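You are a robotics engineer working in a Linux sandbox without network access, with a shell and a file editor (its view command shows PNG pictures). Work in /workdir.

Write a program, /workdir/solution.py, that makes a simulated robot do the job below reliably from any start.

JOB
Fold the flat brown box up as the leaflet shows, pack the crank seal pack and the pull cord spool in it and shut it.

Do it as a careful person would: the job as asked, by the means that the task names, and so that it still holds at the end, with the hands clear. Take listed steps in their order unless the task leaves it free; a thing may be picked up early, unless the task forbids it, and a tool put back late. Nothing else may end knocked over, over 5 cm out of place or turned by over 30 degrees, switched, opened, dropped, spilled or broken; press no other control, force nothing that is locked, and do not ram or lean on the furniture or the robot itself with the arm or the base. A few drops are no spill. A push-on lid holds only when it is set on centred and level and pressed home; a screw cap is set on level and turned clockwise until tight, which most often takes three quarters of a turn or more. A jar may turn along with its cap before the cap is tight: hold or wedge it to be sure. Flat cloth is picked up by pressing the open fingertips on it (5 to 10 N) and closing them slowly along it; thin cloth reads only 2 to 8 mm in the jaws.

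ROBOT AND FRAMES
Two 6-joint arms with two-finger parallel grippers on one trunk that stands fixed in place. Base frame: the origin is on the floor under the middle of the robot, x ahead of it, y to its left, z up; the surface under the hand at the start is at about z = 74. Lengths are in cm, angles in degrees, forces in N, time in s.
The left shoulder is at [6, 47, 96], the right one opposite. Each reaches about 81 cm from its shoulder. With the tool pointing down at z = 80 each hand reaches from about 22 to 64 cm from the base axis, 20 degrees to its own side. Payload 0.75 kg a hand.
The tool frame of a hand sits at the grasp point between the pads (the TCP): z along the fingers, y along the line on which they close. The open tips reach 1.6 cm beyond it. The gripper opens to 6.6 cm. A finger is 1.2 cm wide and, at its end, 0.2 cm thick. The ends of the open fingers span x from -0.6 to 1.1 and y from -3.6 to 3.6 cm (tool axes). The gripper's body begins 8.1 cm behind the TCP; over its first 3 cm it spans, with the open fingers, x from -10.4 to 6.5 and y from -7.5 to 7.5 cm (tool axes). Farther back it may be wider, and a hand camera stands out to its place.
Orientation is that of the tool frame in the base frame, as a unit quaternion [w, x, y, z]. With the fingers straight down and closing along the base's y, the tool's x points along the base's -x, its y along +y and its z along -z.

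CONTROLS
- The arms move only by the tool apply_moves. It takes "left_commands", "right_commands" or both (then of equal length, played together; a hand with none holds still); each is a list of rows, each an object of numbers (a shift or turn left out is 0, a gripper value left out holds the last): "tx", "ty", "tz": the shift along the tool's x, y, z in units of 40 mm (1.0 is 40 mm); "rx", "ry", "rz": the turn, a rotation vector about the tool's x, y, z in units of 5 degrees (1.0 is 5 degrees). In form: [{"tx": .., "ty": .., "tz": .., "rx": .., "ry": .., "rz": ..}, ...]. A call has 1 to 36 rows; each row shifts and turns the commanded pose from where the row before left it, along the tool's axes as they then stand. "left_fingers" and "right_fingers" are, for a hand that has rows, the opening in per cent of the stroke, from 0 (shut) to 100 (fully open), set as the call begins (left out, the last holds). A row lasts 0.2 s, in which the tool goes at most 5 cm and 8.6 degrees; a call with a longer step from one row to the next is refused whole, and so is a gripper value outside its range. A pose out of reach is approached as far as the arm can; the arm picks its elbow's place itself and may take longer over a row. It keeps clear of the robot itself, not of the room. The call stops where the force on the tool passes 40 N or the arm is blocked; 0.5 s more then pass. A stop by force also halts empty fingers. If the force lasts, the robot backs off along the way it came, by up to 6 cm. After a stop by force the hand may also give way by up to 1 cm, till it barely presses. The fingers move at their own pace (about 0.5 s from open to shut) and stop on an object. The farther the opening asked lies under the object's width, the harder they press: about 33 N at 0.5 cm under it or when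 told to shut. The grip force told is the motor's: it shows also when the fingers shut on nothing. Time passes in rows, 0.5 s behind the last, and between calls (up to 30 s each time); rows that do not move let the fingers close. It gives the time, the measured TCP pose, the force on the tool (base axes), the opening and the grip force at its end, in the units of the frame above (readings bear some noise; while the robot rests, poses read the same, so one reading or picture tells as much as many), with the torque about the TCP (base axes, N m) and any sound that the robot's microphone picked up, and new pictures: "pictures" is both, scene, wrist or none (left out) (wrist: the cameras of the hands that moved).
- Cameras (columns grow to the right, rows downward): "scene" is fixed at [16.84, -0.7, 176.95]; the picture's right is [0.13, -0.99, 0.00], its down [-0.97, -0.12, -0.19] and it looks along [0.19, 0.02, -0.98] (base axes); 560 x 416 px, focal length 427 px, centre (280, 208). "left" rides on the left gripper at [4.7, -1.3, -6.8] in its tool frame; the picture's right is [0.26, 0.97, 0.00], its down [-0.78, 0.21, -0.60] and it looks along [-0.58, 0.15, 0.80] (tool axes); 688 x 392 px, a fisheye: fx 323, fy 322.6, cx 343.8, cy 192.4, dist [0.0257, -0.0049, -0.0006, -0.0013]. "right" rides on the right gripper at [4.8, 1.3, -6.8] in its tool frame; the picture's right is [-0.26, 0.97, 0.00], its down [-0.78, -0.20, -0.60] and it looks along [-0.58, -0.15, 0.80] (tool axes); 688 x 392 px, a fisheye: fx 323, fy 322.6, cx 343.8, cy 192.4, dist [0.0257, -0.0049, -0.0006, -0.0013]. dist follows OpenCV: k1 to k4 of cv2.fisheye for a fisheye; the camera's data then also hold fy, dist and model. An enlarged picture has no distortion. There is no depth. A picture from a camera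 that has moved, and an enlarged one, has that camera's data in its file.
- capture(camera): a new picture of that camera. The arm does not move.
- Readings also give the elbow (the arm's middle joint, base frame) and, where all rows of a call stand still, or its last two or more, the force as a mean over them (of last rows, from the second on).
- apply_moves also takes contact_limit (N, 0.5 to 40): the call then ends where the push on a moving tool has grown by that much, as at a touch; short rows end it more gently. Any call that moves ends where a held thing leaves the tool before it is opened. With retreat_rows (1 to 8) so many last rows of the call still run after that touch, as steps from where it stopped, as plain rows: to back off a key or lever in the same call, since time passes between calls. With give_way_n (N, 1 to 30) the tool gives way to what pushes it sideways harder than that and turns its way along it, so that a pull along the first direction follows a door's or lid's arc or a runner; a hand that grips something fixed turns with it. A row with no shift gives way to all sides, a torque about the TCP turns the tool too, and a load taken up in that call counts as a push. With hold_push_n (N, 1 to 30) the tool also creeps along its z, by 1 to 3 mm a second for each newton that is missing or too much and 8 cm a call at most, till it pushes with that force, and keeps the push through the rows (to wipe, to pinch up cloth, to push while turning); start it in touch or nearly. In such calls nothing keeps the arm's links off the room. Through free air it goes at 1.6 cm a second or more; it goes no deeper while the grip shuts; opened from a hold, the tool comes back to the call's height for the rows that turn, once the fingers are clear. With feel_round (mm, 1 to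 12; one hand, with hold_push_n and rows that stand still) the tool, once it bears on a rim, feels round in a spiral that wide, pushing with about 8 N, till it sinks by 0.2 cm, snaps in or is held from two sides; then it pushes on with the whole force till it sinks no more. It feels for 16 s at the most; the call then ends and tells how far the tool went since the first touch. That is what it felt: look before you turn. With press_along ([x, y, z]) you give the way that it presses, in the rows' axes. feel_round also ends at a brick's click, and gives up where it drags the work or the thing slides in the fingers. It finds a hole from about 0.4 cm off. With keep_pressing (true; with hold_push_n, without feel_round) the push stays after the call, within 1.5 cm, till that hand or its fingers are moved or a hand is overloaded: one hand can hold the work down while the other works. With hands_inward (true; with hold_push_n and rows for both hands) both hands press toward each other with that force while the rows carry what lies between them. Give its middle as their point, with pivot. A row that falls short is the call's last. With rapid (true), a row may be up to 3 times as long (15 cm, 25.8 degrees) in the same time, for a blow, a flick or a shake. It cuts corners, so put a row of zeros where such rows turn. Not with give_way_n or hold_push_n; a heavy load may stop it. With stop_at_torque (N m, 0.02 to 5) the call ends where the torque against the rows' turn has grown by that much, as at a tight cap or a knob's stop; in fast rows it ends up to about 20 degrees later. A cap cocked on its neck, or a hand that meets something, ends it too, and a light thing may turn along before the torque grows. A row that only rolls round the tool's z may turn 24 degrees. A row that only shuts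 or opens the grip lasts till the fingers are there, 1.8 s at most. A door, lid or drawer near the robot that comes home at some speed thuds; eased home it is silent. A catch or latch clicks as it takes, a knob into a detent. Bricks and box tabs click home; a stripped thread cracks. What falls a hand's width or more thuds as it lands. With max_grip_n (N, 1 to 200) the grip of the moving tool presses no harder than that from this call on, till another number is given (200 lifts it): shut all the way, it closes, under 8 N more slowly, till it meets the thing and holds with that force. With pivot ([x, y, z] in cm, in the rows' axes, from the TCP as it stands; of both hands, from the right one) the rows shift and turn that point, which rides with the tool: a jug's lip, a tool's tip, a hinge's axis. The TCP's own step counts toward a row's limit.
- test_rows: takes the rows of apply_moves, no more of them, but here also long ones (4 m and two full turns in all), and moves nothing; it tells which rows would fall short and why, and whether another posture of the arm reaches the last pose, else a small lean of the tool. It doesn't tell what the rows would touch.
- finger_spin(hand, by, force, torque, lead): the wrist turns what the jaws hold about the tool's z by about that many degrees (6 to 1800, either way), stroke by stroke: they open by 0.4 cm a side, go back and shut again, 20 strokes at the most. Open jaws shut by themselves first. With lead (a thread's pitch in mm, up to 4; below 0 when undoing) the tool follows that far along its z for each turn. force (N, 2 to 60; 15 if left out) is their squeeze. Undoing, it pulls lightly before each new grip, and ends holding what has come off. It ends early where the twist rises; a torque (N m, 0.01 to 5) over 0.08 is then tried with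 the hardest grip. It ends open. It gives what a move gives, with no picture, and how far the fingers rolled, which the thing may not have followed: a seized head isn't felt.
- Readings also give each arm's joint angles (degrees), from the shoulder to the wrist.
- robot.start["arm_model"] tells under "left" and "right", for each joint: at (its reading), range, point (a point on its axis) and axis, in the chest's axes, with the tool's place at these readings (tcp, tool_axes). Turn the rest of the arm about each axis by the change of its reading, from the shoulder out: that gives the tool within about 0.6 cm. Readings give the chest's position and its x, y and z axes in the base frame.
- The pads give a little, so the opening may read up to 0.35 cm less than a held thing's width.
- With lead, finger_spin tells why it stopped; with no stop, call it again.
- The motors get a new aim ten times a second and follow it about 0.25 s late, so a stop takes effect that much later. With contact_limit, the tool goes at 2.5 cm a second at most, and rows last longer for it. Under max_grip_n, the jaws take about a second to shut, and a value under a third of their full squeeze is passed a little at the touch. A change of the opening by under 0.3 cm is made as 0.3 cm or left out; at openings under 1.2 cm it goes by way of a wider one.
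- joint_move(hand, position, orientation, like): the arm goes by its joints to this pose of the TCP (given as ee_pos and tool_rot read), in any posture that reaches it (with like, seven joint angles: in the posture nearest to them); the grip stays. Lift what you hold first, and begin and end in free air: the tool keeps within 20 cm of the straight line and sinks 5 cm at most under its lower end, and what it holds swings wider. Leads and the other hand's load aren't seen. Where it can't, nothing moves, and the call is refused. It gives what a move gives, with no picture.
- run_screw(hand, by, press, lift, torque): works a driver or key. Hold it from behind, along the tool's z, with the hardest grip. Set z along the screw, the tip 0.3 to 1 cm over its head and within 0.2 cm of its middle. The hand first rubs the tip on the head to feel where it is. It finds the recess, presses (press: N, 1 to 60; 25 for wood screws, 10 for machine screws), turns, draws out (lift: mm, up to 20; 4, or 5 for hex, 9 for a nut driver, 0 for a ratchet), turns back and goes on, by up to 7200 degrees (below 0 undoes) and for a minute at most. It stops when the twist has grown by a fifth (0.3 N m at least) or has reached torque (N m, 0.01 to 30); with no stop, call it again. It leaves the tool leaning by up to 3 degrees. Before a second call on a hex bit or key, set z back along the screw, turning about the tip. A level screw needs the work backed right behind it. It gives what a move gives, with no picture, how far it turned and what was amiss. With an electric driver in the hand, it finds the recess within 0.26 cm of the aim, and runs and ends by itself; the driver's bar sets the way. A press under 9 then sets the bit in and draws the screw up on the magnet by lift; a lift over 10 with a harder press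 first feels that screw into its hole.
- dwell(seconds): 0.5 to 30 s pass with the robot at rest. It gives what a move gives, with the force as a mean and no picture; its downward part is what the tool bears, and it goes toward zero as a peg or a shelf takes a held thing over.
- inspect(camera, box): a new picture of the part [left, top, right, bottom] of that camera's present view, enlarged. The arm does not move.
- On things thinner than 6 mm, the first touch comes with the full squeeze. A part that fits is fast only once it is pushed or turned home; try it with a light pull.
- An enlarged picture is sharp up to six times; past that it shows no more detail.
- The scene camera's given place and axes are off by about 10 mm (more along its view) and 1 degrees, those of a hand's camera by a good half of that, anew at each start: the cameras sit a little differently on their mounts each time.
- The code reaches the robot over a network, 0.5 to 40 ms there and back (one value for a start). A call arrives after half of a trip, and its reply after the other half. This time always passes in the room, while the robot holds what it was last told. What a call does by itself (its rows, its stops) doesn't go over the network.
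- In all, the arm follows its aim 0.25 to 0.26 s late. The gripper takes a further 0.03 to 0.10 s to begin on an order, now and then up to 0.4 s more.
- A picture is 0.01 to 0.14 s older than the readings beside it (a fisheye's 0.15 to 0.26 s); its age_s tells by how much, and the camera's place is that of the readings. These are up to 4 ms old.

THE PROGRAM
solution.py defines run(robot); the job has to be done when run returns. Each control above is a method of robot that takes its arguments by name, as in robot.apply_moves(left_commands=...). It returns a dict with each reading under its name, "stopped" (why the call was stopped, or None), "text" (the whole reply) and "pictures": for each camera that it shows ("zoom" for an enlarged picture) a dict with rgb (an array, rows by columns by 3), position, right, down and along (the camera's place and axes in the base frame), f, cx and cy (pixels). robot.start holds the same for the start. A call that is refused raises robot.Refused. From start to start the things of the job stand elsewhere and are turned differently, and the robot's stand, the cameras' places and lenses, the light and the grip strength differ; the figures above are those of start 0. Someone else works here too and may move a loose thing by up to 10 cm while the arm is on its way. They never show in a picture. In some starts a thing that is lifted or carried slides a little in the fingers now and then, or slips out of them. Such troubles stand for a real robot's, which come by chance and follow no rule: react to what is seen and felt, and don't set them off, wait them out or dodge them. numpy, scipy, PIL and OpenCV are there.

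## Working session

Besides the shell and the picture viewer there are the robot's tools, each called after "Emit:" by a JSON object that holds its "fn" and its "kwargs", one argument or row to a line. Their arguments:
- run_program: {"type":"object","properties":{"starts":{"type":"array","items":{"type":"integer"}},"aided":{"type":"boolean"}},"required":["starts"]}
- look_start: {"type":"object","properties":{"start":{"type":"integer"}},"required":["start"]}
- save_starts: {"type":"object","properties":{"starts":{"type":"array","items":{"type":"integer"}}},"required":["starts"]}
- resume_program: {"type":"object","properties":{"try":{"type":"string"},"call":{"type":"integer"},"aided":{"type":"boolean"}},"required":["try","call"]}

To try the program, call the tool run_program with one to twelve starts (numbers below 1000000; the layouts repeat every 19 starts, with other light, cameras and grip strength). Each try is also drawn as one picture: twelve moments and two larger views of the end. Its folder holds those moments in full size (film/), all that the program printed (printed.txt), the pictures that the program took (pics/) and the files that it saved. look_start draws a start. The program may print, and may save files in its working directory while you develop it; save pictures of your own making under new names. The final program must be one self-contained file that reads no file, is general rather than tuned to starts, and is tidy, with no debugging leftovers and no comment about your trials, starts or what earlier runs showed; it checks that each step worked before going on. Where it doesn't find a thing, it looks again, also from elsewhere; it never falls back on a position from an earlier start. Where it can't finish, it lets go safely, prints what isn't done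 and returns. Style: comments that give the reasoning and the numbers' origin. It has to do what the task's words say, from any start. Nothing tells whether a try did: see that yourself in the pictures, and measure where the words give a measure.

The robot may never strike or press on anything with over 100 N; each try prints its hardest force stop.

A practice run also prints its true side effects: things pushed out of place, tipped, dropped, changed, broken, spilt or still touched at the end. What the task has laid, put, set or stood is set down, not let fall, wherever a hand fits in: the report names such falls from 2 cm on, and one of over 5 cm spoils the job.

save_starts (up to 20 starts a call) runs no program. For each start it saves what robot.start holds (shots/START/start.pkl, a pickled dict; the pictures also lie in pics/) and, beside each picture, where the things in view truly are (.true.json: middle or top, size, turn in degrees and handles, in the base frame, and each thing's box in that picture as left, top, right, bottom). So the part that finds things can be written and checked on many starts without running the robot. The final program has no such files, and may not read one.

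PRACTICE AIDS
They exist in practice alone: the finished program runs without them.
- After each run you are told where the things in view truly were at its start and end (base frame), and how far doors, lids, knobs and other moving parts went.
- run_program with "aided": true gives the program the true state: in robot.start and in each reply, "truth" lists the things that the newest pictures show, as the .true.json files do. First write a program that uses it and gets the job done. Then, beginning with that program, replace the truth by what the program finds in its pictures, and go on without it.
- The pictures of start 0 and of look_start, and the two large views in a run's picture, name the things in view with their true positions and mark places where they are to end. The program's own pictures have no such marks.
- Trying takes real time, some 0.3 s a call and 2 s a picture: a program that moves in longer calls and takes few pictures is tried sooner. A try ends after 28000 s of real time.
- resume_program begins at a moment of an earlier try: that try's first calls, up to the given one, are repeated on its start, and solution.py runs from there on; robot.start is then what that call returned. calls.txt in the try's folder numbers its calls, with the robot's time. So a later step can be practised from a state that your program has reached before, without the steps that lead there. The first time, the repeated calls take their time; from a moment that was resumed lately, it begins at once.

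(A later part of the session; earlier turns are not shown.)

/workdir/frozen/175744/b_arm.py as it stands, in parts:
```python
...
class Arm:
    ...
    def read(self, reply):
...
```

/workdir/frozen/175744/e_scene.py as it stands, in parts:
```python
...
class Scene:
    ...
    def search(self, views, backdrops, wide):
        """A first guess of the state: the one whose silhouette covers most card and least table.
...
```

```bash
cd /workdir && sed -n '/STEP lift the front/,$p' runs/058_start5/log.txt | cut -c1-185 | head -90
```

```text
STEP lift the front wall's edge call 264 t474 cpu72 {'side-': 87, 'fe-': 88, 'be-': 88, 'fe+': 88, 'side+': 85, 'be+': 86}
PLAN 1.2 [36.42  9.99 -7.38] () [0.]
WAY 0 right 0.0
#265 t478 n11 R[ -0.46 -14.84   8.83] e[-0.31  0.29 -0.21] F[-1 -2 -5] o0.0 inner=0
#266 t480 n9 L[0.  4.5 9. ] e[-0.13  0.25 -0.05] F[-5  3  2] o0.0
SEEN #269 S+L s0 fit268 mis0.8 [36.4  10.   -7.43] d[ 0.2  -0.2   0.57] cpu73
#270 t483 n4 L[0.  4.5 1.5] e[-0.08  0.1  -0.09] F[-4  2  3] o0.0
#271 t486 n10 L[0.  4.5 0.3] e[0.03 0.   0.04] F[ 5 -3 22] o0.0
#272 t487 n2 R[  0.   -17.37   9.8 ] e[-0.23  0.08 -0.05] F[-1 -1 -3] o6.5
SEEN #275 S+R s0 fit293 mis0.0 [36.38 10.   -7.48] d[ 0.18 -0.1   0.52] cpu74
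#276 t490 n4 R[  0.   -16.97   2.01] e[-0.16  0.15  0.15] F[2 2 2] o6.5
#277 t491 n4 R[  0.   -16.97   0.81] e[-0.24  0.11  0.06] F[ 1 -1 12] o6.6
#278 t492 n5 R[  0.   -16.57   0.81] e[-0.05  0.18  0.19] F[ -2 -18   0] o6.6 front=1
#279 t498 n26 R[  0.   -14.35   5.56] e[-0.02  0.11 -0.08] F[ -3 -13   5] o6.6 inner=31 top=21
#280 t500 n8 R[  0.   -17.47   2.8 ] e[-0.03  0.28 -0.04] F[ 4  7 -3] o6.5 inner=12 top=7
#281 t502 n4 R[  0.   -17.47   9.8 ] e[-0.13 -0.09 -0.1 ] F[-1  0 -4] o6.5
SEEN #284 S+R s0 fit289 mis0.0 [36.39 10.16 -7.17] d[ 0.09 -0.14 -0.17] top 14.9~3.5(7.2) inner 5.7~3.9(12.4) cpu74
RESULT lift the front wall's edge True 2.2

STEP stand the front wall up call 284 t503 cpu75 {'inner': 12, 'side-': 87, 'fe-': 88, 'top': 7, 'be-': 88, 'fe+': 88, 'side+': 85, 'be+': 86}
PLAN 1.2 [36.39 10.16 -7.17] () [0.]
WAY 0 right 0.0
#285 t505 n6 R[  0.   -18.74   9.12] e[-0.2   0.34 -0.11] F[ 5  4 -2] o6.5
SEEN #288 S+R s0 fit323 mis0.0 [36.38 10.14 -7.2 ] d[ 0.08 -0.16 -0.2 ] top 14.5~3.0(7.2) inner 6.2~3.3(12.4) side- 84.3~0.7(87.1) cpu75
#289 t508 n4 R[  0.   -18.44   4.62] e[-0.19  0.18 -0.21] F[-3 -4  3] o6.5
#290 t511 n8 R[  0.   -16.34   2.67] e[ 0.07  0.18 -0.02] F[-3 -5  3] o6.5
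#291 t513 n8 R[  0.   -13.35   6.87] e[ 0.08  0.12 -0.06] F[-1 -5 -4] o6.6 inner=23 top=16 front=16
#292 t519 n29 R[ 0.   -3.8  11.53] e[-0.29  0.17  0.19] F[-4 -8  1] o6.5 inner=20 top=14 front=88
#293 t521 n9 R[  0.  -17.1   9.6] e[0.03 0.19 0.15] F[ 4  6 -3] o6.5 inner=13 top=8 front=46
SEEN #296 S+R s0 fit354 mis0.0 [36.39 10.17 -7.15] d[ 0.09 -0.13 -0.15] front 45.6~0.6(45.6) top 9.0~1.5(8.0) inner 12.0~1.5(13.2) side- 83.5~0.8(87.0) cpu76
RESULT stand the front wall up True 45.6

STEP roll the front wall over the ears call 296 t522 cpu76 {'inner': 13, 'side-': 87, 'fe-': 88, 'top': 8, 'front': 46, 'be-': 88, 'fe+': 88, 'side+': 85, 'be+': 86}
PLAN 1.4 [35.   0.  -7.5] () [0.71]
SLIDE [36.39 10.17 -7.15] -> [35.   0.  -7.5] [35.   0.  -7.5] 16 ('left', array([-9.37,  1.59,  6.46])) []
#297 t526 n12 L[0.09 4.51 8.83] e[ 0.05 -0.07 -0.13] F[-1 -1 -3] o0.0 box[36.2 10.4 -7. ]
#298 t529 n12 R[ -0.51 -47.01  32.46] e[-0.17  0.01 -0.27] F[ 1  0 -4] o6.5
#299 t533 n17 L[-9.82  2.   10.43] e[-0.15 -0.03 -0.03] F[ 1 -2  2] o3.0
SEEN #302 S+L s0 fit318 mis0.4 [36.33 10.14 -7.1 ] d[ 0.13 -0.26 -0.1 ] side- 82.9~0.3(87.0) cpu77
#303 t536 n4 L[-9.19  2.    4.87] e[ 0.08  0.05 -0.07] F[ 1 -1  2] o3.0
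#304 t537 n3 L[-9.19  2.    4.87] e[ 0.04  0.09 -0.19] F[-1 -1  8] o0.2 side-=84
#305 t541 n15 L[-9.24 -8.16  4.87] e[ 0.24  0.29 -0.21] F[-2  7  0] o0.2 front=44 box[35.1  0.5 -7. ]
#306 t542 n3 L[-9.19  2.    4.87] e[ 0.22  0.2  -0.21] F[-3  6  1] o3.0
#307 t544 n4 L[-9.82  2.   10.43] e[ 0.19  0.05 -0.2 ] F[ 1  2 -4] o3.0
SEEN #310 S+L s0 fit303 mis0.0 [35.24  0.26 -6.86] d[ 0.14 -0.24  0.14] cpu78
PLAN 0.2 [35.24  0.26 -6.86] () [0.]
WAY 0 right 0.0
#311 t549 n16 L[0.  4.5 9. ] e[ 0.03  0.35 -0.03] F[-5  4  2] o0.0
SEEN #314 S+L s0 fit261 mis0.6 [35.34  0.22 -6.82] d[ 0.24 -0.28  0.18] cpu79
#315 t552 n4 L[0.  4.5 1.5] e[ 0.16  0.03 -0.04] F[-4  3  2] o0.0
#316 t554 n10 L[0.  4.5 0.3] e[ 0.33 -0.06  0.03] F[ 6 -5 20] o0.0
#317 t557 n11 R[  0.   -21.79   8.45] e[-0.    0.31  0.24] F[2 0 3] o6.5
SEEN #320 S+R s0 fit308 mis0.0 [35.13  0.21 -6.82] d[ 0.03 -0.29  0.18] cpu79
#321 t560 n5 R[  0.   -16.9    3.02] e[-0.23  0.22  0.09] F[-3 -4  4] o6.5
#322 t564 n15 R[  0.   -10.71   6.27] e[-0.05  0.09 -0.  ] F[-4 -5  2] o6.5 front=85
#323 t566 n4 R[ 0.   -9.66  6.2 ] e[-0.45  0.5  -0.05] F[ -3 -10   3] o6.5 inner=20 fe-=95 top=16 front=91 fe+=98
#324 t566 n2 R[ 0.   -9.22  6.09] e[-0.45  0.4  -0.13] F[ -4 -10   6] o6.5 inner=25 fe-=101 top=22 fe+=105
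#325 t567 n2 R[ 0.   -8.72  5.91] e[-0.44  0.13 -0.13] F[-3 -7  9] o6.6 inner=28 top=28
#326 t568 n2 R[ 0.   -8.27  5.56] e[-0.47 -0.04 -0.18] F[-3 -6  9] o6.6 top=42
#327 t570 n3 R[ 0.   -7.83  5.05] e[-0.52 -0.33 -0.27] F[-2 -5  9] o6.6 fe-=98 top=60 fe+=99
#328 t571 n3 R[ 0.   -7.42  4.49] e[-0.33 -0.31  0.04] F[ -4 -10  15] o6.6 inner=36
#329 t572 n7 R[ 0.   -5.45  4.23] e[-0.1  -0.12 -0.19] F[-1 -5  5] o6.5 inner=38 side-=85 top=62 fe+=97
#330 t574 n3 R[ 0.   -5.41  4.05] e[-0.08 -0.03 -0.03] F[-4 -7  5] o5.8 inner=42 fe-=96 top=66 fe+=96
#331 t575 n3 R[ 0.   -5.71  3.32] e[-0.06 -0.04  0.13] F[-5 -7  5] o4.8 inner=51 side-=88 fe-=92 top=75 front=89 fe+=92 side+=88
#332 t576 n3 R[ 0.   -6.2   2.54] e[-0.04  0.01  0.13] F[-4 -6  4] o3.9 inner=70 fe-=89 front=88 fe+=89
#333 t578 n3 R[ 0.   -6.79  2.08] e[-0.04  0.04  0.03] F[-4 -5  4] o2.6 inner=91 top=72
#334 t581 n13 R[ 0.   -7.33  2.7 ] e[-0.03  0.25 -0.53] F[  4  11 -12] o0.8 inner=115 top=65 front=90
#335 t582 n4 R[ 0.   -7.33  2.7 ] e[-0.06  0.23 -0.5 ] F[  6  15 -10] o0.8
#336 t584 n3 R[ 0.   -7.33  2.5 ] e[-0.09  0.23 -0.35] F[0 5 6] o0.8
#337 t585 n3 R[ 0.   -7.33  2.3 ] e[-0.1   0.22 -0.17] F[ 1  6 13] o0.8
#338 t586 n3 R[ 0.   -7.33  2.1 ] e[-0.1   0.22  0.03] F[-1  1 14] o0.8
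#339 t587 n3 R[ 0.   -7.33  1.8 ] e[-0.09  0.24  0.26] F[ 2  6 19] o0.8
#340 t588 n3 R[-0.09 -7.09  2.06] e[-0.    0.01  0.  ] F[-2 -5 -7] o0.8
#341 t590 n3 R[-0.09 -7.09  2.06] e[0.03 0.43 0.22] F[-1  1 -2] o3.1 inner=99 top=60 front=89
#342 t591 n5 R[ 0.   -7.33  9.  ] e[-0.09 -0.08 -0.15] F[ 0 -1 -3] o3.0 inner=68 fe-=88 top=41 front=52 fe+=88
SEEN #345 S+R s0 fit270 mis0.0 [35.19  0.18 -7.02] d[ 0.19 -0.42 -0.02] front 52.2~0.7(51.9) top 61.3~1.9(40.6) inner 46.3~2.1(67.6) side+ 88.7~0.5(88.1) fe+ 89.2~6.0(87.9) side- 81.1~0
RESULT roll the front wall over the ears True 0
PLAN 0.2 [35.19  0.18 -7.02] () [0.]
WAY 0 right 0.0
#346 t595 n6 R[  0.   -10.5   10.59] e[-0.23  0.27  0.1 ] F[ 5  5 -3] o6.5
SEEN #349 S+R s0 fit307 mis0.0 [35.23  0.38 -7.02] d[ 0.23 -0.22 -0.02] top 61.0~1.8(40.5) inner 46.5~1.9(67.6) fe+ 89.2~6.0(87.9) side- 80.8~0.6(88.4) fe- 90.2~5.9(87.8) cpu82
#350 t598 n5 R[  0.   -14.38   4.41] e[0.   0.4  0.16] F[1 1 1] o6.5
#351 t601 n10 R[ 0.   -9.35  5.24] e[-0.2   0.14 -0.01] F[-4 -6  2] o6.5 front=57
#352 t603 n6 R[ 0.   -7.83  5.05] e[-0.39 -0.47 -0.54] F[-2 -5  7] o6.6 inner=73 top=43 front=64 fe+=97
#353 t604 n3 R[ 0.   -7.42  4.49] e[-0.34 -0.34 -0.4 ] F[-4 -6  8] o6.6 inner=76 side-=90 fe-=93 front=69 fe+=104 side+=92
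#354 t606 n7 R[ 0.   -5.45  4.23] e[-0.39 -0.53 -0.8 ] F[-1 -6  1] o6.6 inner=68 fe-=88 top=40 front=59 fe+=89
#355 t607 n3 R[ 0.   -5.41  4.05] e[-0.39 -0.63 -0.87] F[-4 -8  0] o5.6 inner=72 front=68
#356 t609 n3 R[ 0.   -5.71  3.32] e[-0.31 -0.4  -0.63] F[-3 -6  0] o5.0 inner=99 side-=92 fe-=98 top=21 front=74
#357 t610 n3 R[ 0.   -6.2   2.54] e[-0.27 -0.16 -0.11] F[ -6 -10   3] o4.8 inner=113 fe-=96 top=6 front=76 fe+=92
#358 t611 n3 R[ 0.   -6.79  2.08] e[-0.25  0.39  0.22] F[-5 -2  3] o4.8 top=8
```

```bash
cd /workdir && cat > dev/roll.py <<'E'
import re,sys,glob
for d in sys.argv[1:]:
    L=open(d+'/log.txt').read().split('\n'); on=False; A={'top':0,'inner':0,'front':0}; out=[]; n=0
    for l in L:
        if l.startswith('STEP'): 
            on='roll' in l
        for k,v in re.findall(r' (top|inner|front)=(-?\d+)',l): A[k]=int(v)
        if l.startswith('STEP stand the front'): out.append('pre%d/%d'%(A['top'],A['inner']))
        if on and l.startswith('#') and re.search(r' R\[ ?-?0\.  ',l):
            m=re.search(r'R\[(.*?)\] e\[(.*?)\]',l); p=list(map(float,m[1].split())); e=list(map(float,m[2].split()))
            if -11<p[1]<-5 and p[2]<7 and n<12: out.append('%d/%d'%(A['top'],A['inner'])+('(%.1f,%.1f)'%(e[1],e[2]) if n in(0,3,5) else '')); n+=1
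        if l.startswith('RESULT roll'): out.append(l[-6:]); break
    print(d[5:],' '.join(out))
E
python3 dev/roll.py runs/058_start* runs/057_start*
```

```text
058_start0 pre16/1 17/1(-0.2,-0.0) 31/6 40/9 54/9(0.3,-0.6) 68/9 72/13(-0.4,-0.4) 72/18 74/20 77/24 97/26 97/46 97/61 True 2
058_start1 pre15/5 16/6(-0.1,-0.0) 26/10 33/12 41/15(0.0,-0.3) 56/15 78/15(-0.4,-0.6) 91/15 88/12 93/14 97/27 97/47 97/62 True 2
058_start10 pre14/3 16/4(-0.1,-0.1) 25/7 34/10 46/12(-0.1,-0.5) 62/12 76/14(-0.5,-0.5) 88/14 90/10 94/12 97/26 97/45 97/61 True 2
058_start11 pre16/4 28/8(0.4,-0.1) 35/11 43/13 58/13(-0.1,-0.4) 79/13 91/13(-0.6,-0.5) 89/10 94/12 97/27 97/47 97/61 97/62 True 2
058_start12 pre15/3 25/7(0.3,-0.0) 32/10 40/12 52/12(-0.2,-0.1) 71/12 77/18(-0.6,-0.1) 80/16 86/17 97/24 97/43 97/58 97/63 True 2
058_start14 pre15/4 16/4(-0.2,-0.1) 27/8 34/10 45/12(-0.2,-0.5) 62/12 75/15(-0.6,-0.5) 84/17 89/11 94/13 97/27 97/47 97/63 True 2
058_start16 pre10/1 10/1(-0.1,-0.1) 26/9 37/10 52/10(0.0,-0.6) 64/10 78/13(-0.5,-0.5) 84/14 90/8 94/10 97/25 97/47 97/62 True 2
058_start2 pre0/11 3/14(0.2,0.2) 14/26 20/30 33/30(0.1,-0.3) 47/30 64/30(-0.3,-0.5) 74/30 72/25 77/28 92/29 97/41 97/56 True 2
058_start3 pre15/7 17/7(-0.1,-0.1) 25/10 32/13 42/16(-0.1,-0.4) 59/16 76/16(-0.5,-0.6) 88/18 88/13 92/15 97/28 97/46 97/61 True 2
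058_start5 pre7/12 16/20(0.5,-0.1) 22/25 28/28 42/28(-0.0,-0.2) 60/28 60/36(-0.3,0.0) 62/38 66/42 75/51 75/70 72/91 65/115 True 0
058_start7 pre8/12 9/13(-0.1,-0.2) 17/19 22/24 34/26(-0.1,-0.4) 51/26 73/26(-0.5,-0.6) 84/26 80/21 86/24 97/31 97/48 97/63 True 2
058_start8 pre5/16 6/16(-0.1,-0.1) 12/23 18/30 31/33(-0.1,-0.5) 46/33 68/33(-0.6,-0.7) 82/33 77/27 82/29 96/32 97/47 97/61 None 0
057_start10 pre13/5 14/6(-0.3,-0.2) 25/10 32/13 42/14(-0.2,-0.4) 59/14 77/14(-0.7,-0.6) 89/16 91/11 96/14 97/28 97/46 97/61 True 2
057_start13 pre16/4 28/8(0.6,-0.3) 35/11 46/12 60/12(-0.0,-0.5) 74/16 81/18(-0.4,-0.3) 88/12 92/14 97/27 97/44 97/48 97/63 True 2
057_start15 pre12/-1 14/1(0.3,-0.1) 26/6 34/9 44/9(0.3,-0.2) 56/9 76/9(-0.1,-0.5) 91/12 91/7 96/10 98/24 98/47 98/63 True 2
057_start16 pre17/4 19/4(-0.3,-0.1) 31/8 40/11 51/11(0.1,-0.6) 62/11 76/15(-0.5,-0.5) 85/16 89/11 94/13 97/27 97/46 97/62 True 2
057_start17 pre11/9 12/10(-0.2,-0.2) 17/12 23/16 32/20(-0.1,-0.3) 47/20 70/20(-0.4,-0.5) 89/22 86/17 91/19 97/29 97/48 97/63 True 2
057_start18 pre14/2 23/5(0.0,-0.1) 31/9 42/12 60/12(-0.4,-0.5) 76/12 86/16(-0.8,-0.4) 90/10 95/12 97/29 97/48 97/63 68/112 True 2
057_start4 pre17/3 28/7(0.5,-0.1) 36/10 41/12 58/12(-0.0,-0.3) 72/13 78/17(-0.5,-0.1) 83/13 88/15 96/24 96/43 96/60 96/60 True 2
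057_start6 pre15/3 16/4(-0.2,-0.1) 24/6 32/10 43/12(-0.1,-0.3) 60/12 83/12(-0.5,-0.7) 92/14 92/10 96/11 98/26 98/47 98/61 True 2
057_start7 pre4/15 4/16(-0.1,0.0) 12/24 16/29 26/33(-0.1,-0.2) 39/33 63/33(-0.4,-0.5) 75/32 73/28 79/30 94/32 97/47 97/61 True 2
057_start9 pre15/3 25/6(0.1,-0.2) 32/10 44/12 60/12(-0.3,-0.5) 80/12 93/14(-0.6,-0.6) 91/9 96/11 98/27 98/46 98/60 71/109 True 2
```

```bash
cd /workdir && sed -n '/STEP lift the front/,$p' runs/058_start8/log.txt | cut -c1-175 | grep -v "^PLAN\|^WAY" | sed -n '8,14p;19,24p;28,33p;48,78p'
```

```text
SEEN #296 S+R s0 fit292 mis2.0 [34.7   3.53 -8.21] d[ 0.6  -0.17 -0.21] side- 83.1~0.6(86.9) cpu89
#297 t548 n4 R[ -0.   -16.97   2.02] e[-0.18 -0.06  0.01] F[1 1 2] o6.6
#298 t549 n3 R[ -0.   -16.97   0.82] e[-0.24 -0.17 -0.01] F[ 0 -2 13] o6.6
#299 t550 n5 R[ -0.   -16.57   0.82] e[-0.1   0.21  0.25] F[ -3 -17  -3] o6.6
#300 t556 n25 R[ -0.   -14.35   5.57] e[-0.42  0.6   0.31] F[-1 -1 -4] o6.6
#301 t558 n8 R[ -0.   -17.47   2.8 ] e[-0.05  0.11  0.17] F[ 5  6 -4] o6.6
#302 t560 n4 R[ -0.   -17.47   9.8 ] e[-0.16 -0.09  0.  ] F[-1 -1 -3] o6.6
#310 t565 n4 R[ -0.   -16.97   2.01] e[-0.13 -0.2   0.04] F[1 0 2] o6.6
#311 t566 n3 R[ -0.   -16.97   0.81] e[-0.14 -0.18  0.01] F[ 0  0 10] o6.6
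#312 t568 n5 R[ -0.   -16.57   0.81] e[-0.16  0.16  0.12] F[ -5 -19   1] o6.6
#313 t574 n26 R[ -0.   -14.35   5.56] e[-0.34  0.6   0.27] F[ 0  0 -4] o6.6
#314 t576 n8 R[ -0.   -17.47   2.8 ] e[0.01 0.19 0.14] F[ 4  7 -3] o6.6
#315 t577 n4 R[ -0.   -17.47   9.8 ] e[-0.17 -0.04 -0.02] F[-1 -2 -4] o6.6
SEEN #322 S+R s0 fit294 mis2.1 [34.81  3.77 -7.8 ] d[ 0.61 -0.13 -0.8 ] top 5.6~3.2(-0.4) inner -5.3~3.6(-0.4) side- 81.7~0.5(86.8) cpu93
#323 t583 n4 R[ -0.   -16.97   2.  ] e[ 0.04 -0.1   0.05] F[1 1 2] o6.6
#324 t584 n3 R[ -0.   -16.97   0.8 ] e[-0.06 -0.08  0.05] F[ 2 -1 12] o6.6
#325 t586 n4 R[ -0.   -16.57   0.8 ] e[-0.03  0.15  0.19] F[ -3 -17  -2] o6.6 front=1
#326 t591 n26 R[ -0.   -14.35   5.46] e[-0.05  0.28  0.28] F[ 0 -6  0] o6.6 inner=36 top=17 box[34.2  4.  -7. ]
#327 t593 n8 R[ -0.   -17.47   2.8 ] e[0.01 0.09 0.06] F[ 3  6 -3] o6.6 inner=16 top=5

STEP roll the front wall over the ears call 343 t615 cpu95 {'be+': 87, 'side+': 86, 'be-': 88, 'side-': 87, 'front': 45, 'fe+': 88, 'inner': 16, 'top': 6, 'fe-': 89}
#344 t617 n2 R[ -0.   -21.67   8.57] e[0.01 0.09 0.29] F[ 4  3 -4] o6.6
SEEN #347 S+R s0 fit313 mis1.9 [34.68  3.8  -7.71] d[ 0.48 -0.2  -0.71] top 8.5~1.5(5.7) side- 81.7~0.6(86.8) cpu96
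#348 t620 n5 R[  0.   -16.83   3.12] e[-0.06 -0.04  0.04] F[-2 -4  3] o6.6
#349 t623 n11 R[ -0.   -10.71   6.27] e[-0.04 -0.14 -0.09] F[-4 -6  2] o6.5 front=84
#350 t624 n4 R[-0.   -9.66  6.2 ] e[-0.37  0.16 -0.2 ] F[-3 -9  2] o6.5 front=90 inner=23 top=12 fe-=90
#351 t625 n2 R[-0.   -9.22  6.09] e[-0.38  0.04 -0.29] F[ -4 -10   6] o6.5 inner=30 top=18
#352 t626 n2 R[-0.   -8.72  5.91] e[-0.39 -0.08 -0.45] F[-4 -9  7] o6.6 fe+=91 inner=33 top=31
#353 t627 n2 R[-0.   -8.27  5.55] e[-0.37 -0.32 -0.5 ] F[-4 -7  8] o6.6 top=46
#354 t628 n3 R[-0.   -7.83  5.05] e[-0.35 -0.59 -0.7 ] F[-4 -9  9] o6.6 fe+=93 top=68 fe-=93
#355 t630 n3 R[-0.   -7.42  4.49] e[-0.33 -0.61 -0.81] F[-4 -6  9] o6.6 side+=88 side-=88 top=82
#356 t631 n7 R[-0.   -5.45  4.23] e[-0.26 -0.36 -0.59] F[-3 -7  4] o6.6 fe+=90 inner=27 top=77 fe-=90
#357 t632 n3 R[-0.   -5.41  4.05] e[-0.16 -0.26 -0.38] F[-4 -8  4] o5.7 inner=29 top=82
#358 t634 n3 R[-0.   -5.71  3.32] e[-0.15 -0.23 -0.23] F[-3 -7  4] o4.8 side+=90 side-=90 fe+=91 inner=32 top=96 fe-=91
#359 t635 n3 R[-0.   -6.2   2.54] e[-0.12 -0.03 -0.09] F[-4 -7  5] o3.9 front=89 fe+=90 inner=47 top=97 fe-=90
#360 t637 n3 R[-0.   -6.79  2.08] e[-0.14  0.11  0.07] F[-1  1  2] o2.8 inner=61 stopped in row 3 (right hand): the held thing left the tool; the commanded pose is now the mea
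#361 t638 n1 L[0.04 4.28 0.3 ] e[-0.13  0.24  0.03] F[-2  6 30] o0.0 R[-0.   -6.79  2.08] e[-0.14 -0.06 -0.09] F[3 6 4] o2.8 inner=63
#362 t638 n14 R[-0.   -7.33  2.7 ] e[-0.17  0.58 -0.62] F[-2 -3  2] o2.1 inner=69 top=93 stopped in row 2 (left hand): the force on the tool passed its limit at 40 N (the read
TROUBLE the right hand was stopped (stopped in row 2 (left hand): the force on the tool passed its limit at 40 N (the readings are from after the stop); the commanded pose is 
#363 t639 n1 L[0.04 4.28 0.3 ] e[-0.15  0.2   0.02] F[ 1  1 26] o0.0 R[-0.17 -6.75  2.08] e[ 0.01  0.02 -0.01] F[ 1 -2  1] o2.1 front=90 inner=75 top=88
#364 t640 n2 R[-0.17 -6.75  2.08] e[-0.04  0.25  0.13] F[ 1  3 -2] o3.1 front=88 inner=66
#365 t642 n4 R[-0.16 -6.62  6.07] e[-0.2   0.12  0.16] F[ 0 -3 -3] o2.9 front=84 inner=39 top=61
#366 t644 n6 R[-0.16 -6.56 13.07] e[-0.26  0.21  0.14] F[-1 -1 -4] o2.9 front=52 fe+=88 inner=36 top=55
#367 t645 n3 R[-0.16 -6.56 16.07] e[-0.28  0.21  0.08] F[-1 -1 -4] o2.9
#368 t648 n12 L[-0.1   4.51  8.82] e[ 0.14 -0.06  0.04] F[-1  0 -4] o0.0
SEEN #371 S+R s0 fit323 mis0.0 [34.71  3.82 -7.8 ] d[ 0.51 -0.18 -0.8 ] front 51.2~1.2(51.3) top 56.2~2.1(54.7) inner 35.8~1.8(36.5) side+ 90.9~0.4(90.1) fe+ 89.1~6.0(88.3) be
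RESULT roll the front wall over the ears None 0
SEEN #374 S+L s0 fit272 mis4.0 [34.72  3.82 -7.8 ] d[ 0.52 -0.18 -0.8 ] fe+ 90.9~4.0(88.3) side- 84.5~0.6(90.1) fe- 86.8~5.9(88.8) be- 87.2~5.5(88.3) cpu99
#375 t654 n4 L[-0.   4.5  1.5] e[ 0.29  0.09 -0.07] F[-5  2  2] o0.0
#376 t656 n10 L[-0.   4.5  0.3] e[0.32 0.18 0.07] F[ 6 -6 21] o0.0
```

```bash
cd /workdir && for d in runs/058_start*; do echo "${d#runs/058_} $(grep -E "STEP (fold in the (far|near) (front|back) ear|lift the front|roll)" $d/log.txt | python3 -c "
import sys,re
print(' '.join('%s/%s'%(re.search(r\"'side\+': (\d+)\",l)[1],re.search(r\"'side-': (\d+)\",l)[1]) for l in sys.stdin))") ears $(sed -n '/STEP roll/,/RESULT roll/p' $d/log.txt | grep -oE ' fe[+-]=[0-9]+' | cut -d= -f2 | sort -n | tail -1)"; done; sed -n '/STEP fold in the far front ear/,/RESULT/p' runs/058_start5/log.txt | cut -c1-170 | tail -14;  sed -n '/STEP fold in the far back ear/,/RESULT/p' runs/058_start5/log.txt | cut -c1-170 | tail -11
```

```text
start0 92/91 87/90 87/87 86/87 86/87 86/87 ears 99
start1 91/91 86/90 87/87 87/87 87/87 87/87 ears 92
start10 91/90 87/90 87/86 87/85 87/87 87/87 ears 94
start11 91/89 86/89 86/86 87/86 87/87 87/87 ears 90
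start12 91/129 86/84 86/84 87/84 87/84 87/84 ears 99
start14 91/92 86/92 86/86 86/86 86/87 86/87 ears 95
start16 91/92 87/92 87/86 87/87 87/86 87/86 ears 95
start2 90/92 87/92 87/87 87/86 86/87 86/87 ears 93
start3 90/89 86/89 86/87 87/87 87/87 87/87 ears 94
start5 92/91 87/91 87/86 85/86 85/87 85/87 ears 105
start7 92/88 86/88 87/87 87/87 88/87 88/87 ears 95
start8 92/90 86/90 86/87 86/87 86/87 86/87 ears 93
SEEN #186 S+L s0 fit308 mis1.8 [ 38.21   5.32 -31.62] d[ 0.31 -0.18  0.38] cpu63
#187 t344 n4 L[ 0.  15.   1.5] e[-0.16 -0.24 -0.18] F[2 0 2] o0.0
#188 t346 n9 L[ 0.  15.   0.3] e[-0.15 -0.24  0.02] F[ 0  1 21] o0.0
#189 t349 n10 R[ 10.19 -11.05   8.93] e[-0.2  -0.12  0.06] F[ -3 -10   0] o6.0
SEEN #192 S+R s0 fit386 mis0.4 [ 38.18   5.24 -31.7 ] d[ 0.18 -0.26  0.3 ] cpu63
#193 t352 n4 R[  9.93 -11.04   3.84] e[-0.32  0.32  0.23] F[1 2 2] o6.0
#194 t353 n3 R[  9.93 -11.04   3.84] e[-0.24  0.13 -0.14] F[3 1 3] o0.2 fe+=-16 side+=88
#195 t361 n44 R[ 7.27 -3.78  3.98] e[-0.16 -0.1  -0.15] F[ -2 -15   2] o0.2 fe+=153 side+=86
#196 t363 n44 R[ 7.27 -3.78  3.98] e[-0.15 -0.09 -0.17] F[ -1 -14   2] o0.2
#197 t366 n12 R[ 4.97 -7.46  4.1 ] e[ 0.04  0.13 -0.14] F[ 3 12 -3] o0.2 fe+=89
#198 t367 n2 R[ 4.97 -7.46  4.1 ] e[-0.19  0.15 -0.07] F[ 1  8 -3] o2.6
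#199 t369 n4 R[ 5.24 -7.46  9.19] e[-0.3  -0.11 -0.08] F[ 0 -1 -3] o2.6
SEEN #202 S+R s0 fit305 mis3.4 [ 38.17   5.28 -31.71] d[ 0.17 -0.22  0.29] fe+ 89.7~0.4(87.9) cpu64
RESULT fold in the far front ear True 89.7
#237 t428 n6 L[10.22 11.04  8.93] e[-0.27 -0.39 -0.49] F[-7  4 -2] o6.0
SEEN #240 S+L s0 fit395 mis0.9 [36.63  9.99 -7.85] d[ 0.23 -0.31  0.15] cpu69
#241 t431 n4 L[ 9.95 11.04  3.84] e[-0.15 -0.3  -0.15] F[ 2 -1  3] o6.0
#242 t432 n3 L[ 9.95 11.04  3.84] e[-0.28 -0.21 -0.42] F[-1  0  2] o0.2 side+=88 be+=-16
#243 t440 n44 L[7.27 3.78 3.98] e[-0.16  0.42 -0.22] F[-9  9  2] o0.2 back=-1 side+=82 be+=150
#244 t442 n44 L[7.27 3.78 3.98] e[-0.12  0.39 -0.19] F[-8  7  3] o0.2
#245 t445 n12 L[4.97 7.46 4.1 ] e[ 0.12  0.03 -0.  ] F[ 9 -6 -4] o0.2 inner=2 top=1 front=-2 side+=85 be+=87
#246 t447 n2 L[4.97 7.46 4.1 ] e[0.09 0.04 0.05] F[ 6 -3 -3] o2.6 top=0 back=0 be+=86
#247 t448 n4 L[5.24 7.46 9.19] e[ 0.04 -0.1  -0.11] F[-1  1 -4] o2.6
SEEN #250 S+L s0 fit306 mis0.0 [36.5   9.99 -7.46] d[ 0.2  -0.21  0.54] be+ 85.1~1.2(86.2) cpu70
RESULT fold in the far back ear True 85.1
```

```bash
cd /workdir && sed -n 1,75p src/d_card.py
```

```text
from c_cam import *  #dev


# ---------------------------------------------------------------- the box

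# The box frame has its origin on the table under the middle of the bottom panel, with v along
# the blank toward the lid and u across it. Outlines (cm) are measured on the flat blank.
CARD = 0.3
HALF_U, HALF_V, WALL = 8.65, 7.65, 5.8
LID_HALF, LID_LENGTH = 8.2, 14.31


def both_halves(half):
    return half + [(-u, v) for u, v in reversed(half)]


def make_panels():
    """name: (parent, point on its crease, crease axis for folding up, outline)."""
    to_front, to_back = (-1, 0, 0), (1, 0, 0)
    panels = {
        "bottom": (None, (0, 0), to_back, both_halves([(8.65, -7.65), (8.65, 7.65)])),
        "front": ("bottom", (0, -7.65), to_front, both_halves([(8.8, -13.47), (8.8, -7.65)])),
        "top": ("front", (0, -13.47), to_front, both_halves([(8.33, -14.15), (8.36, -13.47)])),
        "inner": ("top", (0, -14.15), to_front, both_halves(
            [(3.0, -19.77), (3.25, -20.07), (6.3, -20.07), (6.52, -19.77), (8.05, -19.77), (8.33, -14.15)])),
        "back": ("bottom", (0, 7.65), to_back, both_halves([(8.63, 7.65), (8.63, 13.44)])),
        "lid": ("back", (0, 13.44), to_back, both_halves([(8.2, 13.44), (8.2, 27.75)])),
        "flap": ("lid", (0, 27.75), to_back, both_halves([(7.7, 27.75), (6.5, 32.67)])),
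    }
    side = [(8.65, -7.36), (14.42, -7.36), (14.42, 7.36), (8.65, 7.36)]
    ear = [(8.97, 7.32), (14.22, 7.32), (14.22, 11.31), (13.2, 13.31), (8.97, 13.31)]
    wing = [(8.2, 14.15), (9.15, 14.35), (10.0, 14.9), (11.1, 16.03), (12.12, 17.6), (13.12, 19.57),
            (13.12, 25.1), (8.2, 27.07)]
    for s, mark in ((1, "+"), (-1, "-")):
        def flip(outline, t=1):
            return [(s * u, t * v) for u, v in outline][::s * t]
        panels["side" + mark] = ("bottom", (s * 8.65, 0), (0, -s, 0), flip(side))
        panels["front ear" + mark] = ("side" + mark, (0, -7.32), to_front, flip(ear, -1))
        panels["back ear" + mark] = ("side" + mark, (0, 7.32), to_back, flip(ear))
        panels["wing" + mark] = ("lid", (s * 8.2, 0), (0, -s, 0), flip(wing))
    return panels


PANELS = make_panels()
CREASES = list(PANELS)[1:]
SLOTS = [[(s * 4.765 + a * 1.835, -6.98 + b * 0.24) for a, b in ((-1, -1), (-1, 1), (1, 1), (1, -1))]
         for s in (1, -1)]


def fold(angles):
    """Pose of each panel in the box frame; a panel's flat (u, v, height over mid-card) is its own frame."""
    poses = {"bottom": (vec(0, 0, CARD / 2), np.eye(3))}
    for name in CREASES:
        parent, (u, v), axis, _ = PANELS[name]
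        R = rot_x(axis[0] * angles[name]) if axis[0] else rot_y(axis[1] * angles[name])
        poses[name] = compose(poses[parent], (vec(u, v, 0) - R @ vec(u, v, 0), R))
    return poses


def on_panel(angles, name, u, v, height=0.0):
    p, R = fold(angles)[name]
    return p + R @ vec(u, v, height)


def edge_samples():
    """Points along every panel's outline and the slots: panel number, place, direction."""
    rows = []
    for i, (name, panel) in enumerate(PANELS.items()):
        for outline in [panel[3]] + (SLOTS if name == "bottom" else []):
            for a, b in zip(vec(outline), np.roll(vec(outline), -1, 0)):
                length = norm(b - a)
                if length > 0.9:
                    for t in np.linspace(0.25, length - 0.25, max(2, int(length / 0.6))):
                        rows.append(np.r_[i, a + (b - a) * t / length, 0, (b - a) / length, 0])
    rows = np.array(rows)
```

```bash
cd /workdir && for n in 058_start7 058_start2 058_start12 058_start0 057_start18; do echo "== $n"; sed -n '/STEP roll/,/RESULT roll/p' runs/$n/log.txt | grep -A9 -E "R\[ ?-?0\. +-6.79" | grep -v "^SEEN" | cut -c1-150 | sed 's/stopped in.*/STOP/' | head -10; done
```

```text
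== 058_start7
#328 t575 n3 R[-0.   -6.79  2.08] e[0.05 0.11 0.15] F[-3 -5  4] o2.7 inner=63
#329 t578 n14 R[-0.   -7.33  2.7 ] e[-0.01  0.21 -0.07] F[  0   4 -10] o0.8 front=90 inner=110 top=70
#330 t580 n4 R[-0.   -7.33  2.7 ] e[-0.04  0.18 -0.08] F[ 4 11 -9] o0.9
#331 t581 n3 R[-0.   -7.33  2.5 ] e[-0.01  0.21  0.01] F[1 1 9] o0.9
#332 t582 n3 R[-0.   -7.33  2.3 ] e[-0.    0.17  0.18] F[ 1  2 16] o0.9 inner=108 top=72
#333 t583 n3 R[-0.   -7.33  2.1 ] e[-0.02  0.18  0.25] F[-2 -1 20] o0.9 inner=100 top=80 heard: click, click
#334 t584 n2 R[-0.   -7.33  1.8 ] e[-0.01  0.19  0.51] F[ 0  2 22] o0.9
#335 t585 n3 R[-0.01 -7.14  2.31] e[-0.02  0.04  0.24] F[-4 -6 -8] o0.9
#336 t586 n3 R[-0.01 -7.14  2.31] e[0.1  0.12 0.26] F[ 0 -1 -2] o3.0
#337 t588 n5 R[-0.   -7.33  9.  ] e[0.08 0.11 0.04] F[-2 -2 -3] o3.0
== 058_start2
#338 t648 n3 R[ 0.   -6.79  2.08] e[0.52 0.24 0.7 ] F[-2 -1  1] o2.6 inner=56 STOP
#339 t648 n1 L[0.03 4.22 0.3 ] e[0.06 0.44 0.03] F[ 5 -2 22] o0.0 R[ 0.   -6.79  2.08] e[0.52 0.09 0.62] F[1 7 1] o2.6 inner=58
#340 t651 n13 R[ 0.   -7.33  2.7 ] e[ 0.38 -0.04  0.4 ] F[  2   6 -10] o0.8 top=69 inner=111
#341 t653 n4 R[ 0.   -7.33  2.7 ] e[ 0.32 -0.1   0.44] F[ 2  6 -9] o0.8
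#342 t654 n3 R[ 0.   -7.33  2.5 ] e[ 0.32 -0.09  0.55] F[1 4 8] o0.8
#343 t655 n3 R[ 0.   -7.33  2.3 ] e[ 0.34 -0.07  0.74] F[-2  1 12] o0.8 top=73 inner=108
#344 t657 n3 R[ 0.   -7.33  2.1 ] e[ 0.36 -0.08  0.84] F[-2  0 16] o0.9 top=80 inner=100 heard: click, click
#345 t658 n3 R[ 0.   -7.33  1.8 ] e[ 0.35 -0.09  0.93] F[ 0  2 16] o0.9
#346 t659 n3 R[ 0.35 -7.42  2.73] e[0.01 0.04 0.3 ] F[-1  3 -9] o0.9 back=2
#347 t660 n3 R[ 0.35 -7.42  2.73] e[ 0.67 -0.02  1.09] F[-1 -1 -4] o3.0 back=0
== 058_start12
#324 t597 n3 R[ 0.   -6.79  2.08] e[0.32 0.18 0.43] F[1 5 2] o2.6 fe-=90 inner=58 fe+=90 STOP
#325 t598 n1 L[0.08 4.23 0.3 ] e[-0.15  0.12  0.04] F[ 3  1 23] o0.0 R[ 0.   -6.79  2.08] e[ 0.32 -0.1   0.32] F[4 9 5] o2.6 inner=63
#326 t601 n13 R[ 0.   -7.33  2.7 ] e[ 0.11 -0.14  0.17] F[  2   7 -12] o0.8 side-=88 inner=110 top=70 box[34.8 -0.1 -8. ]
#327 t602 n4 R[ 0.   -7.33  2.7 ] e[ 0.1  -0.14  0.19] F[  4   7 -10] o0.8
#328 t604 n3 R[ 0.   -7.33  2.5 ] e[ 0.1  -0.15  0.27] F[0 3 6] o0.8
#329 t605 n3 R[ 0.   -7.33  2.3 ] e[ 0.1  -0.16  0.44] F[ 1  7 14] o0.9 inner=105 top=75
#330 t606 n3 R[ 0.   -7.33  2.1 ] e[ 0.12 -0.14  0.58] F[ 3  7 18] o0.9 inner=100 top=80 heard: click, click
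#331 t607 n2 R[ 0.   -7.33  1.8 ] e[ 0.12 -0.13  0.84] F[ 2  3 20] o0.9
#332 t608 n3 R[ 0.12 -7.46  2.64] e[-0.   -0.07 -0.02] F[  1   7 -12] o0.9
#333 t609 n3 R[ 0.12 -7.46  2.64] e[0.43 0.09 0.86] F[ 1  4 -3] o3.0
== 058_start0
#335 t574 n3 R[-0.   -6.79  2.08] e[0.14 0.11 0.33] F[-5 -2  4] o2.7 inner=61
#336 t578 n13 R[-0.   -7.33  2.7 ] e[ 0.15  0.12 -0.05] F[ 8  6 -9] o0.8 inner=110 top=70 front=90
#337 t579 n4 R[-0.   -7.33  2.7 ] e[ 0.12  0.17 -0.  ] F[ 8  5 -9] o0.8
#338 t580 n3 R[-0.   -7.33  2.5 ] e[0.09 0.14 0.1 ] F[ 3  2 11] o0.8 inner=108 top=72
#339 t581 n3 R[-0.   -7.33  2.3 ] e[0.1  0.14 0.19] F[ 0  1 13] o0.9 inner=101 top=79
#340 t583 n3 R[-0.   -7.33  2.1 ] e[0.08 0.16 0.3 ] F[ 5  3 17] o0.9 heard: click, click
#341 t584 n2 R[-0.   -7.33  1.8 ] e[0.04 0.14 0.36] F[ 3  3 18] o0.9
#342 t585 n3 R[ 0.04 -7.19  2.16] e[-0.01 -0.   -0.03] F[-2 -3 -8] o0.9
#343 t586 n3 R[ 0.04 -7.19  2.16] e[0.03 0.1  0.08] F[ 0  0 -4] o3.0 inner=99
#344 t588 n5 R[-0.   -7.33  9.  ] e[ 0.04  0.1  -0.13] F[ 0  0 -4] o3.0
== 057_start18
#299 t547 n3 R[-0.   -6.79  2.08] e[ 0.06 -0.19  0.15] F[-5 -5  5] o2.7 inner=63
#300 t550 n13 R[-0.   -7.33  2.7 ] e[ 0.01 -0.07 -0.16] F[ 3  6 -9] o0.8 front=90 top=68 inner=112
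#301 t551 n4 R[-0.   -7.33  2.7 ] e[-0.01 -0.08 -0.15] F[  2   5 -10] o0.8 back=0
#302 t552 n3 R[-0.   -7.33  2.5 ] e[-0.01 -0.07  0.01] F[-1 -1  8] o0.8
#303 t554 n3 R[-0.   -7.33  2.3 ] e[-0.02 -0.07  0.15] F[ 1  4 13] o0.8 top=71 inner=109
#304 t555 n3 R[-0.   -7.33  2.1 ] e[-0.04 -0.08  0.14] F[ 5  7 17] o0.9 top=80 inner=100 heard: click, click
#305 t556 n2 R[-0.   -7.33  1.8 ] e[-0.02 -0.08  0.26] F[ 4  8 18] o0.9
#306 t557 n3 R[-0.02 -7.41  2.06] e[ 0.04 -0.03  0.03] F[ 1  2 -7] o0.9
#307 t559 n3 R[-0.02 -7.41  2.06] e[ 0.01 -0.    0.06] F[ 2  4 -4] o3.0 lid=-0
#308 t560 n5 R[ 0.   -7.33  9.  ] e[-0.17 -0.26 -0.14] F[-1 -1 -4] o3.0
```

```bash
cd /workdir && sed -n '/STEP roll/,/RESULT roll/p' runs/058_start2/log.txt | grep -v "^SEEN" | cut -c1-150 | sed 's/stopped in.*/STOP/' | tail -26 | head -16; sed -n '/RESULT roll/,/RESULT lift the lid/p' runs/058_start2/log.txt | cut -c1-120 | grep -E "R\[|ASTRAY" | head -8; grep -c ASTRAY runs/058*/log.txt | tr '\n' ' '; grep -h -B1 ASTRAY runs/058*/log.txt | cut -c1-130 | head -20
```

```text
WAY 0 right 0.0
#322 t628 n2 R[ -0.   -21.87   8.41] e[-0.09  0.46  0.01] F[ 6  2 -3] o6.6
#326 t631 n5 R[ -0.   -16.73   3.23] e[-0.02  0.52  0.2 ] F[-4 -4  3] o6.6 front=49
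#327 t634 n11 R[ -0.   -10.86   6.27] e[0.06 0.19 0.19] F[-5 -6  2] o6.6 front=86
#328 t636 n5 R[-0.   -9.66  6.2 ] e[-0.29  0.42 -0.03] F[ -3 -10   3] o6.5 fe-=90 front=90 top=14 inner=26
#329 t636 n2 R[-0.   -9.22  6.09] e[-0.29  0.28 -0.12] F[ -4 -10   4] o6.6 fe-=92 top=20 inner=30
#330 t637 n2 R[-0.   -8.72  5.91] e[-0.31  0.12 -0.3 ] F[ -4 -10   6] o6.6 top=33
#331 t638 n2 R[-0.   -8.27  5.55] e[-0.3  -0.07 -0.42] F[-5 -8  7] o6.6 top=47 fe+=92
#332 t639 n3 R[ 0.   -7.83  5.05] e[-0.26 -0.31 -0.47] F[-5 -7  7] o6.6 fe-=93 top=64 fe+=93
#333 t641 n3 R[ 0.   -7.42  4.49] e[-0.15 -0.38 -0.4 ] F[-5 -6  7] o6.6 side-=88 top=74
#334 t642 n7 R[ 0.   -5.45  4.23] e[ 0.02 -0.07 -0.15] F[-3 -5  4] o6.6 fe-=91 side+=88 top=72 inner=25 fe+=92
#335 t644 n3 R[ 0.   -5.41  4.05] e[0.06 0.03 0.02] F[-6 -4  3] o5.7 top=77 inner=28
#336 t645 n3 R[ 0.   -5.71  3.32] e[ 0.29 -0.04  0.26] F[-7 -6  4] o4.8 side-=89 front=89 side+=89 top=92 inner=29
#337 t646 n3 R[ 0.   -6.2   2.54] e[0.5  0.09 0.48] F[-6 -6  4] o3.6 fe-=90 top=97 inner=41 fe+=90
#338 t648 n3 R[ 0.   -6.79  2.08] e[0.52 0.24 0.7 ] F[-2 -1  1] o2.6 inner=56 STOP
#339 t648 n1 L[0.03 4.22 0.3 ] e[0.06 0.44 0.03] F[ 5 -2 22] o0.0 R[ 0.   -6.79  2.08] e[0.52 0.09 0.62] F[1 7 1] o2.6 inner=58
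#354 t671 n3 R[ 0. -1.  9.] e[ 0.62 -0.27  1.09] F[-4 -7  0] o0.0
ASTRAY right
#355 t672 n2 R[ 0. -1.  9.] e[0.25 0.33 0.27] F[ 0 -1  3] o0.0
#359 t675 n4 R[ 0.  -1.   1.5] e[-0.07  0.33  0.01] F[1 1 3] o0.0
#360 t678 n11 R[ 0.  -1.   0.3] e[-0.23  0.24 -0.05] F[ 7  8 26] o0.0
runs/058_start0/log.txt:0 runs/058_start1/log.txt:0 runs/058_start10/log.txt:0 runs/058_start11/log.txt:0 runs/058_start12/log.txt:0 runs/058_start14/log.txt:0 runs/058_start16/log.txt:0 runs/058_start2/log.txt:2 runs/058_start3/log.txt:0 runs/058_start5/log.txt:0 runs/058_start7/log.txt:0 runs/058_start8/log.txt:0 #22 t59 n16 R[ -9.98 -14.95  12.93] e[ 0.06 -0.69 -1.05] F[-10  -8   0] o6.6
ASTRAY right
--
#354 t671 n3 R[ 0. -1.  9.] e[ 0.62 -0.27  1.09] F[-4 -7  0] o0.0
ASTRAY right
```

```bash
cd /workdir && sed -n '/^#358 /,$p' runs/058_start5/log.txt | cut -c1-200 | sed 's/stopped in.*/STOP/' | grep -v "^PLAN\|^WAY" | awk 'NR<=26' ; grep -h -B1 ASTRAY runs/057*/log.txt | cut -c1-130 | head
```

```text
#358 t611 n3 R[ 0.   -6.79  2.08] e[-0.25  0.39  0.22] F[-5 -2  3] o4.8 top=8
#359 t614 n13 R[ 0.   -7.33  2.7 ] e[-0.35  0.78 -0.2 ] F[  4  16 -10] o4.8 inner=111 fe-=89 front=74 fe+=89
#360 t615 n4 R[ 0.   -7.33  2.7 ] e[-0.49  0.6  -0.18] F[ 2 14 -9] o5.0 inner=105 top=14 box[34.8  0.4 -7. ]
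#361 t616 n3 R[ 0.   -7.33  2.5 ] e[-0.49  0.58 -0.04] F[-2  4  7] o5.0
#362 t618 n3 R[ 0.   -7.33  2.3 ] e[-0.5   0.58  0.08] F[-2  3 11] o4.9
#363 t619 n3 R[ 0.   -7.33  2.1 ] e[-0.51  0.57  0.12] F[-2  7 13] o4.9
#364 t620 n3 R[ 0.   -7.33  1.8 ] e[-0.5   0.59 -0.23] F[ 2 15 12] o4.8 inner=102 top=18 front=73
#365 t621 n3 R[-0.5  -6.74  1.57] e[0.05 0.27 0.18] F[ 0 -2 -7] o4.8 inner=100 top=17 front=75
#366 t622 n3 R[-0.5  -6.74  1.57] e[0.01 0.31 0.19] F[ 1 -1 -6] o4.7 inner=109 top=7
#367 t624 n5 R[ 0.   -7.33  9.  ] e[-0.73  0.24 -3.17] F[  6  22 -24] o4.7 top=9 front=60 back=16 fe+=88 side+=90 be+=94 box[34.5 -0.3 -7. ]
SEEN #370 S+R s0 fit176 mis19.3 [35.05 -0.51 -6.12] d[ 0.55 -0.21  0.88] front 81.6~0.8(59.7) top 68.3~9.6(9.0) inner 72.5~26.0(109.6) back 0.3~0.1(16.6) side+ 87.5~0.9(90.4) fe+ 89.4~6.0(88.1) be+ 85
#371 t629 n12 L[0.02 4.31 9.74] e[ 0.3  -0.16 -0.31] F[-1  2 -4] o0.0 inner=110 top=10 front=49 be+=86 lid=5 box[35.2 -0.5 -7. ]
#372 t632 n12 L[-9.43 35.12 32.52] e[0.1  0.06 0.09] F[ 5 -2  2] o6.6
#373 t634 n11 R[ -1.15 -36.22  32.47] e[ 0.12 -0.24 -0.1 ] F[5 4 3] o6.6 inner=68 top=21 back=6 lid=-1 box[36.2 -3.3 -5. ]
#374 t640 n15 L[-11.08  -3.56  16.4 ] e[ 0.07 -0.01 -0.07] F[-2  6  1] o6.6
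SEEN #377 S+L s0 fit188 mis66.0 [36.01 -2.08 -6.02] d[-0.19  1.22 -1.02] front 83.4~0.6(48.8) top 65.2~8.2(20.7) inner 64.7~21.5(67.5) back 0.3~0.1(5.8) side+ 89.1~0.6(90.2) fe+ 89.4~6.0(87.9) side- 7
SEEN #377 S+L s1 fit252 mis42.0 [36.39 -3.32 -5.59] d[ 0.19 -0.02 -0.59] front 81.8~0.7(48.8) top 68.0~9.6(20.7) inner 70.9~25.8(67.5) back 0.3~0.1(5.8) side+ 90.1~0.5(90.2) fe+ 89.4~6.0(87.9) side- 7
SEEN #377 S+L s2 fit438 mis0.1 [36.36 -3.49 -4.73] d[ 0.16 -0.19  0.27] front 45.7~0.6(48.8) top 47.9~3.7(20.7) inner 42.5~3.4(67.5) back 6.5~0.8(5.8) lid -1.7~1.0(-0.9) flap 0.9~1.0(0.6) side+ 91.6~0
RESULT roll the front wall over the ears True 0
SLIDE [36.36 -3.49 -4.73] -> [35.   0.  -7.5] [35.   0.  -7.5] 7 ('right', array([ 8.48, -2.41,  6.5 ])) []
#378 t649 n15 L[-10.13  38.19  32.52] e[ 0.03 -0.11 -0.12] F[ 3 -2  3] o6.6
#379 t653 n14 R[ 8.37 -2.   10.5 ] e[-0.3  -0.14 -0.04] F[-8 -9 -1] o3.0
SEEN #382 S+R s0 fit325 mis0.1 [36.35 -3.49 -4.7 ] d[ 0.15 -0.19  0.3 ] front 45.9~0.5(48.8) top 46.8~2.7(20.7) inner 43.5~2.5(67.5) fe+ 90.7~0.6(87.9) side- 80.3~0.6(91.7) fe- 86.5~15.4(88.4) be- 90.
#383 t656 n4 R[ 8.52 -2.    4.9 ] e[-0.11  0.28  0.11] F[1 1 2] o3.0
#384 t657 n3 R[ 8.52 -2.    4.9 ] e[-0.17  0.25 -0.01] F[-4 -4  3] o0.2 side+=92
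#385 t658 n6 R[6.78 0.95 4.9 ] e[-0.    0.06 -0.02] F[ -7 -13   2] o0.2 box[34.8  0.  -8. ]
```

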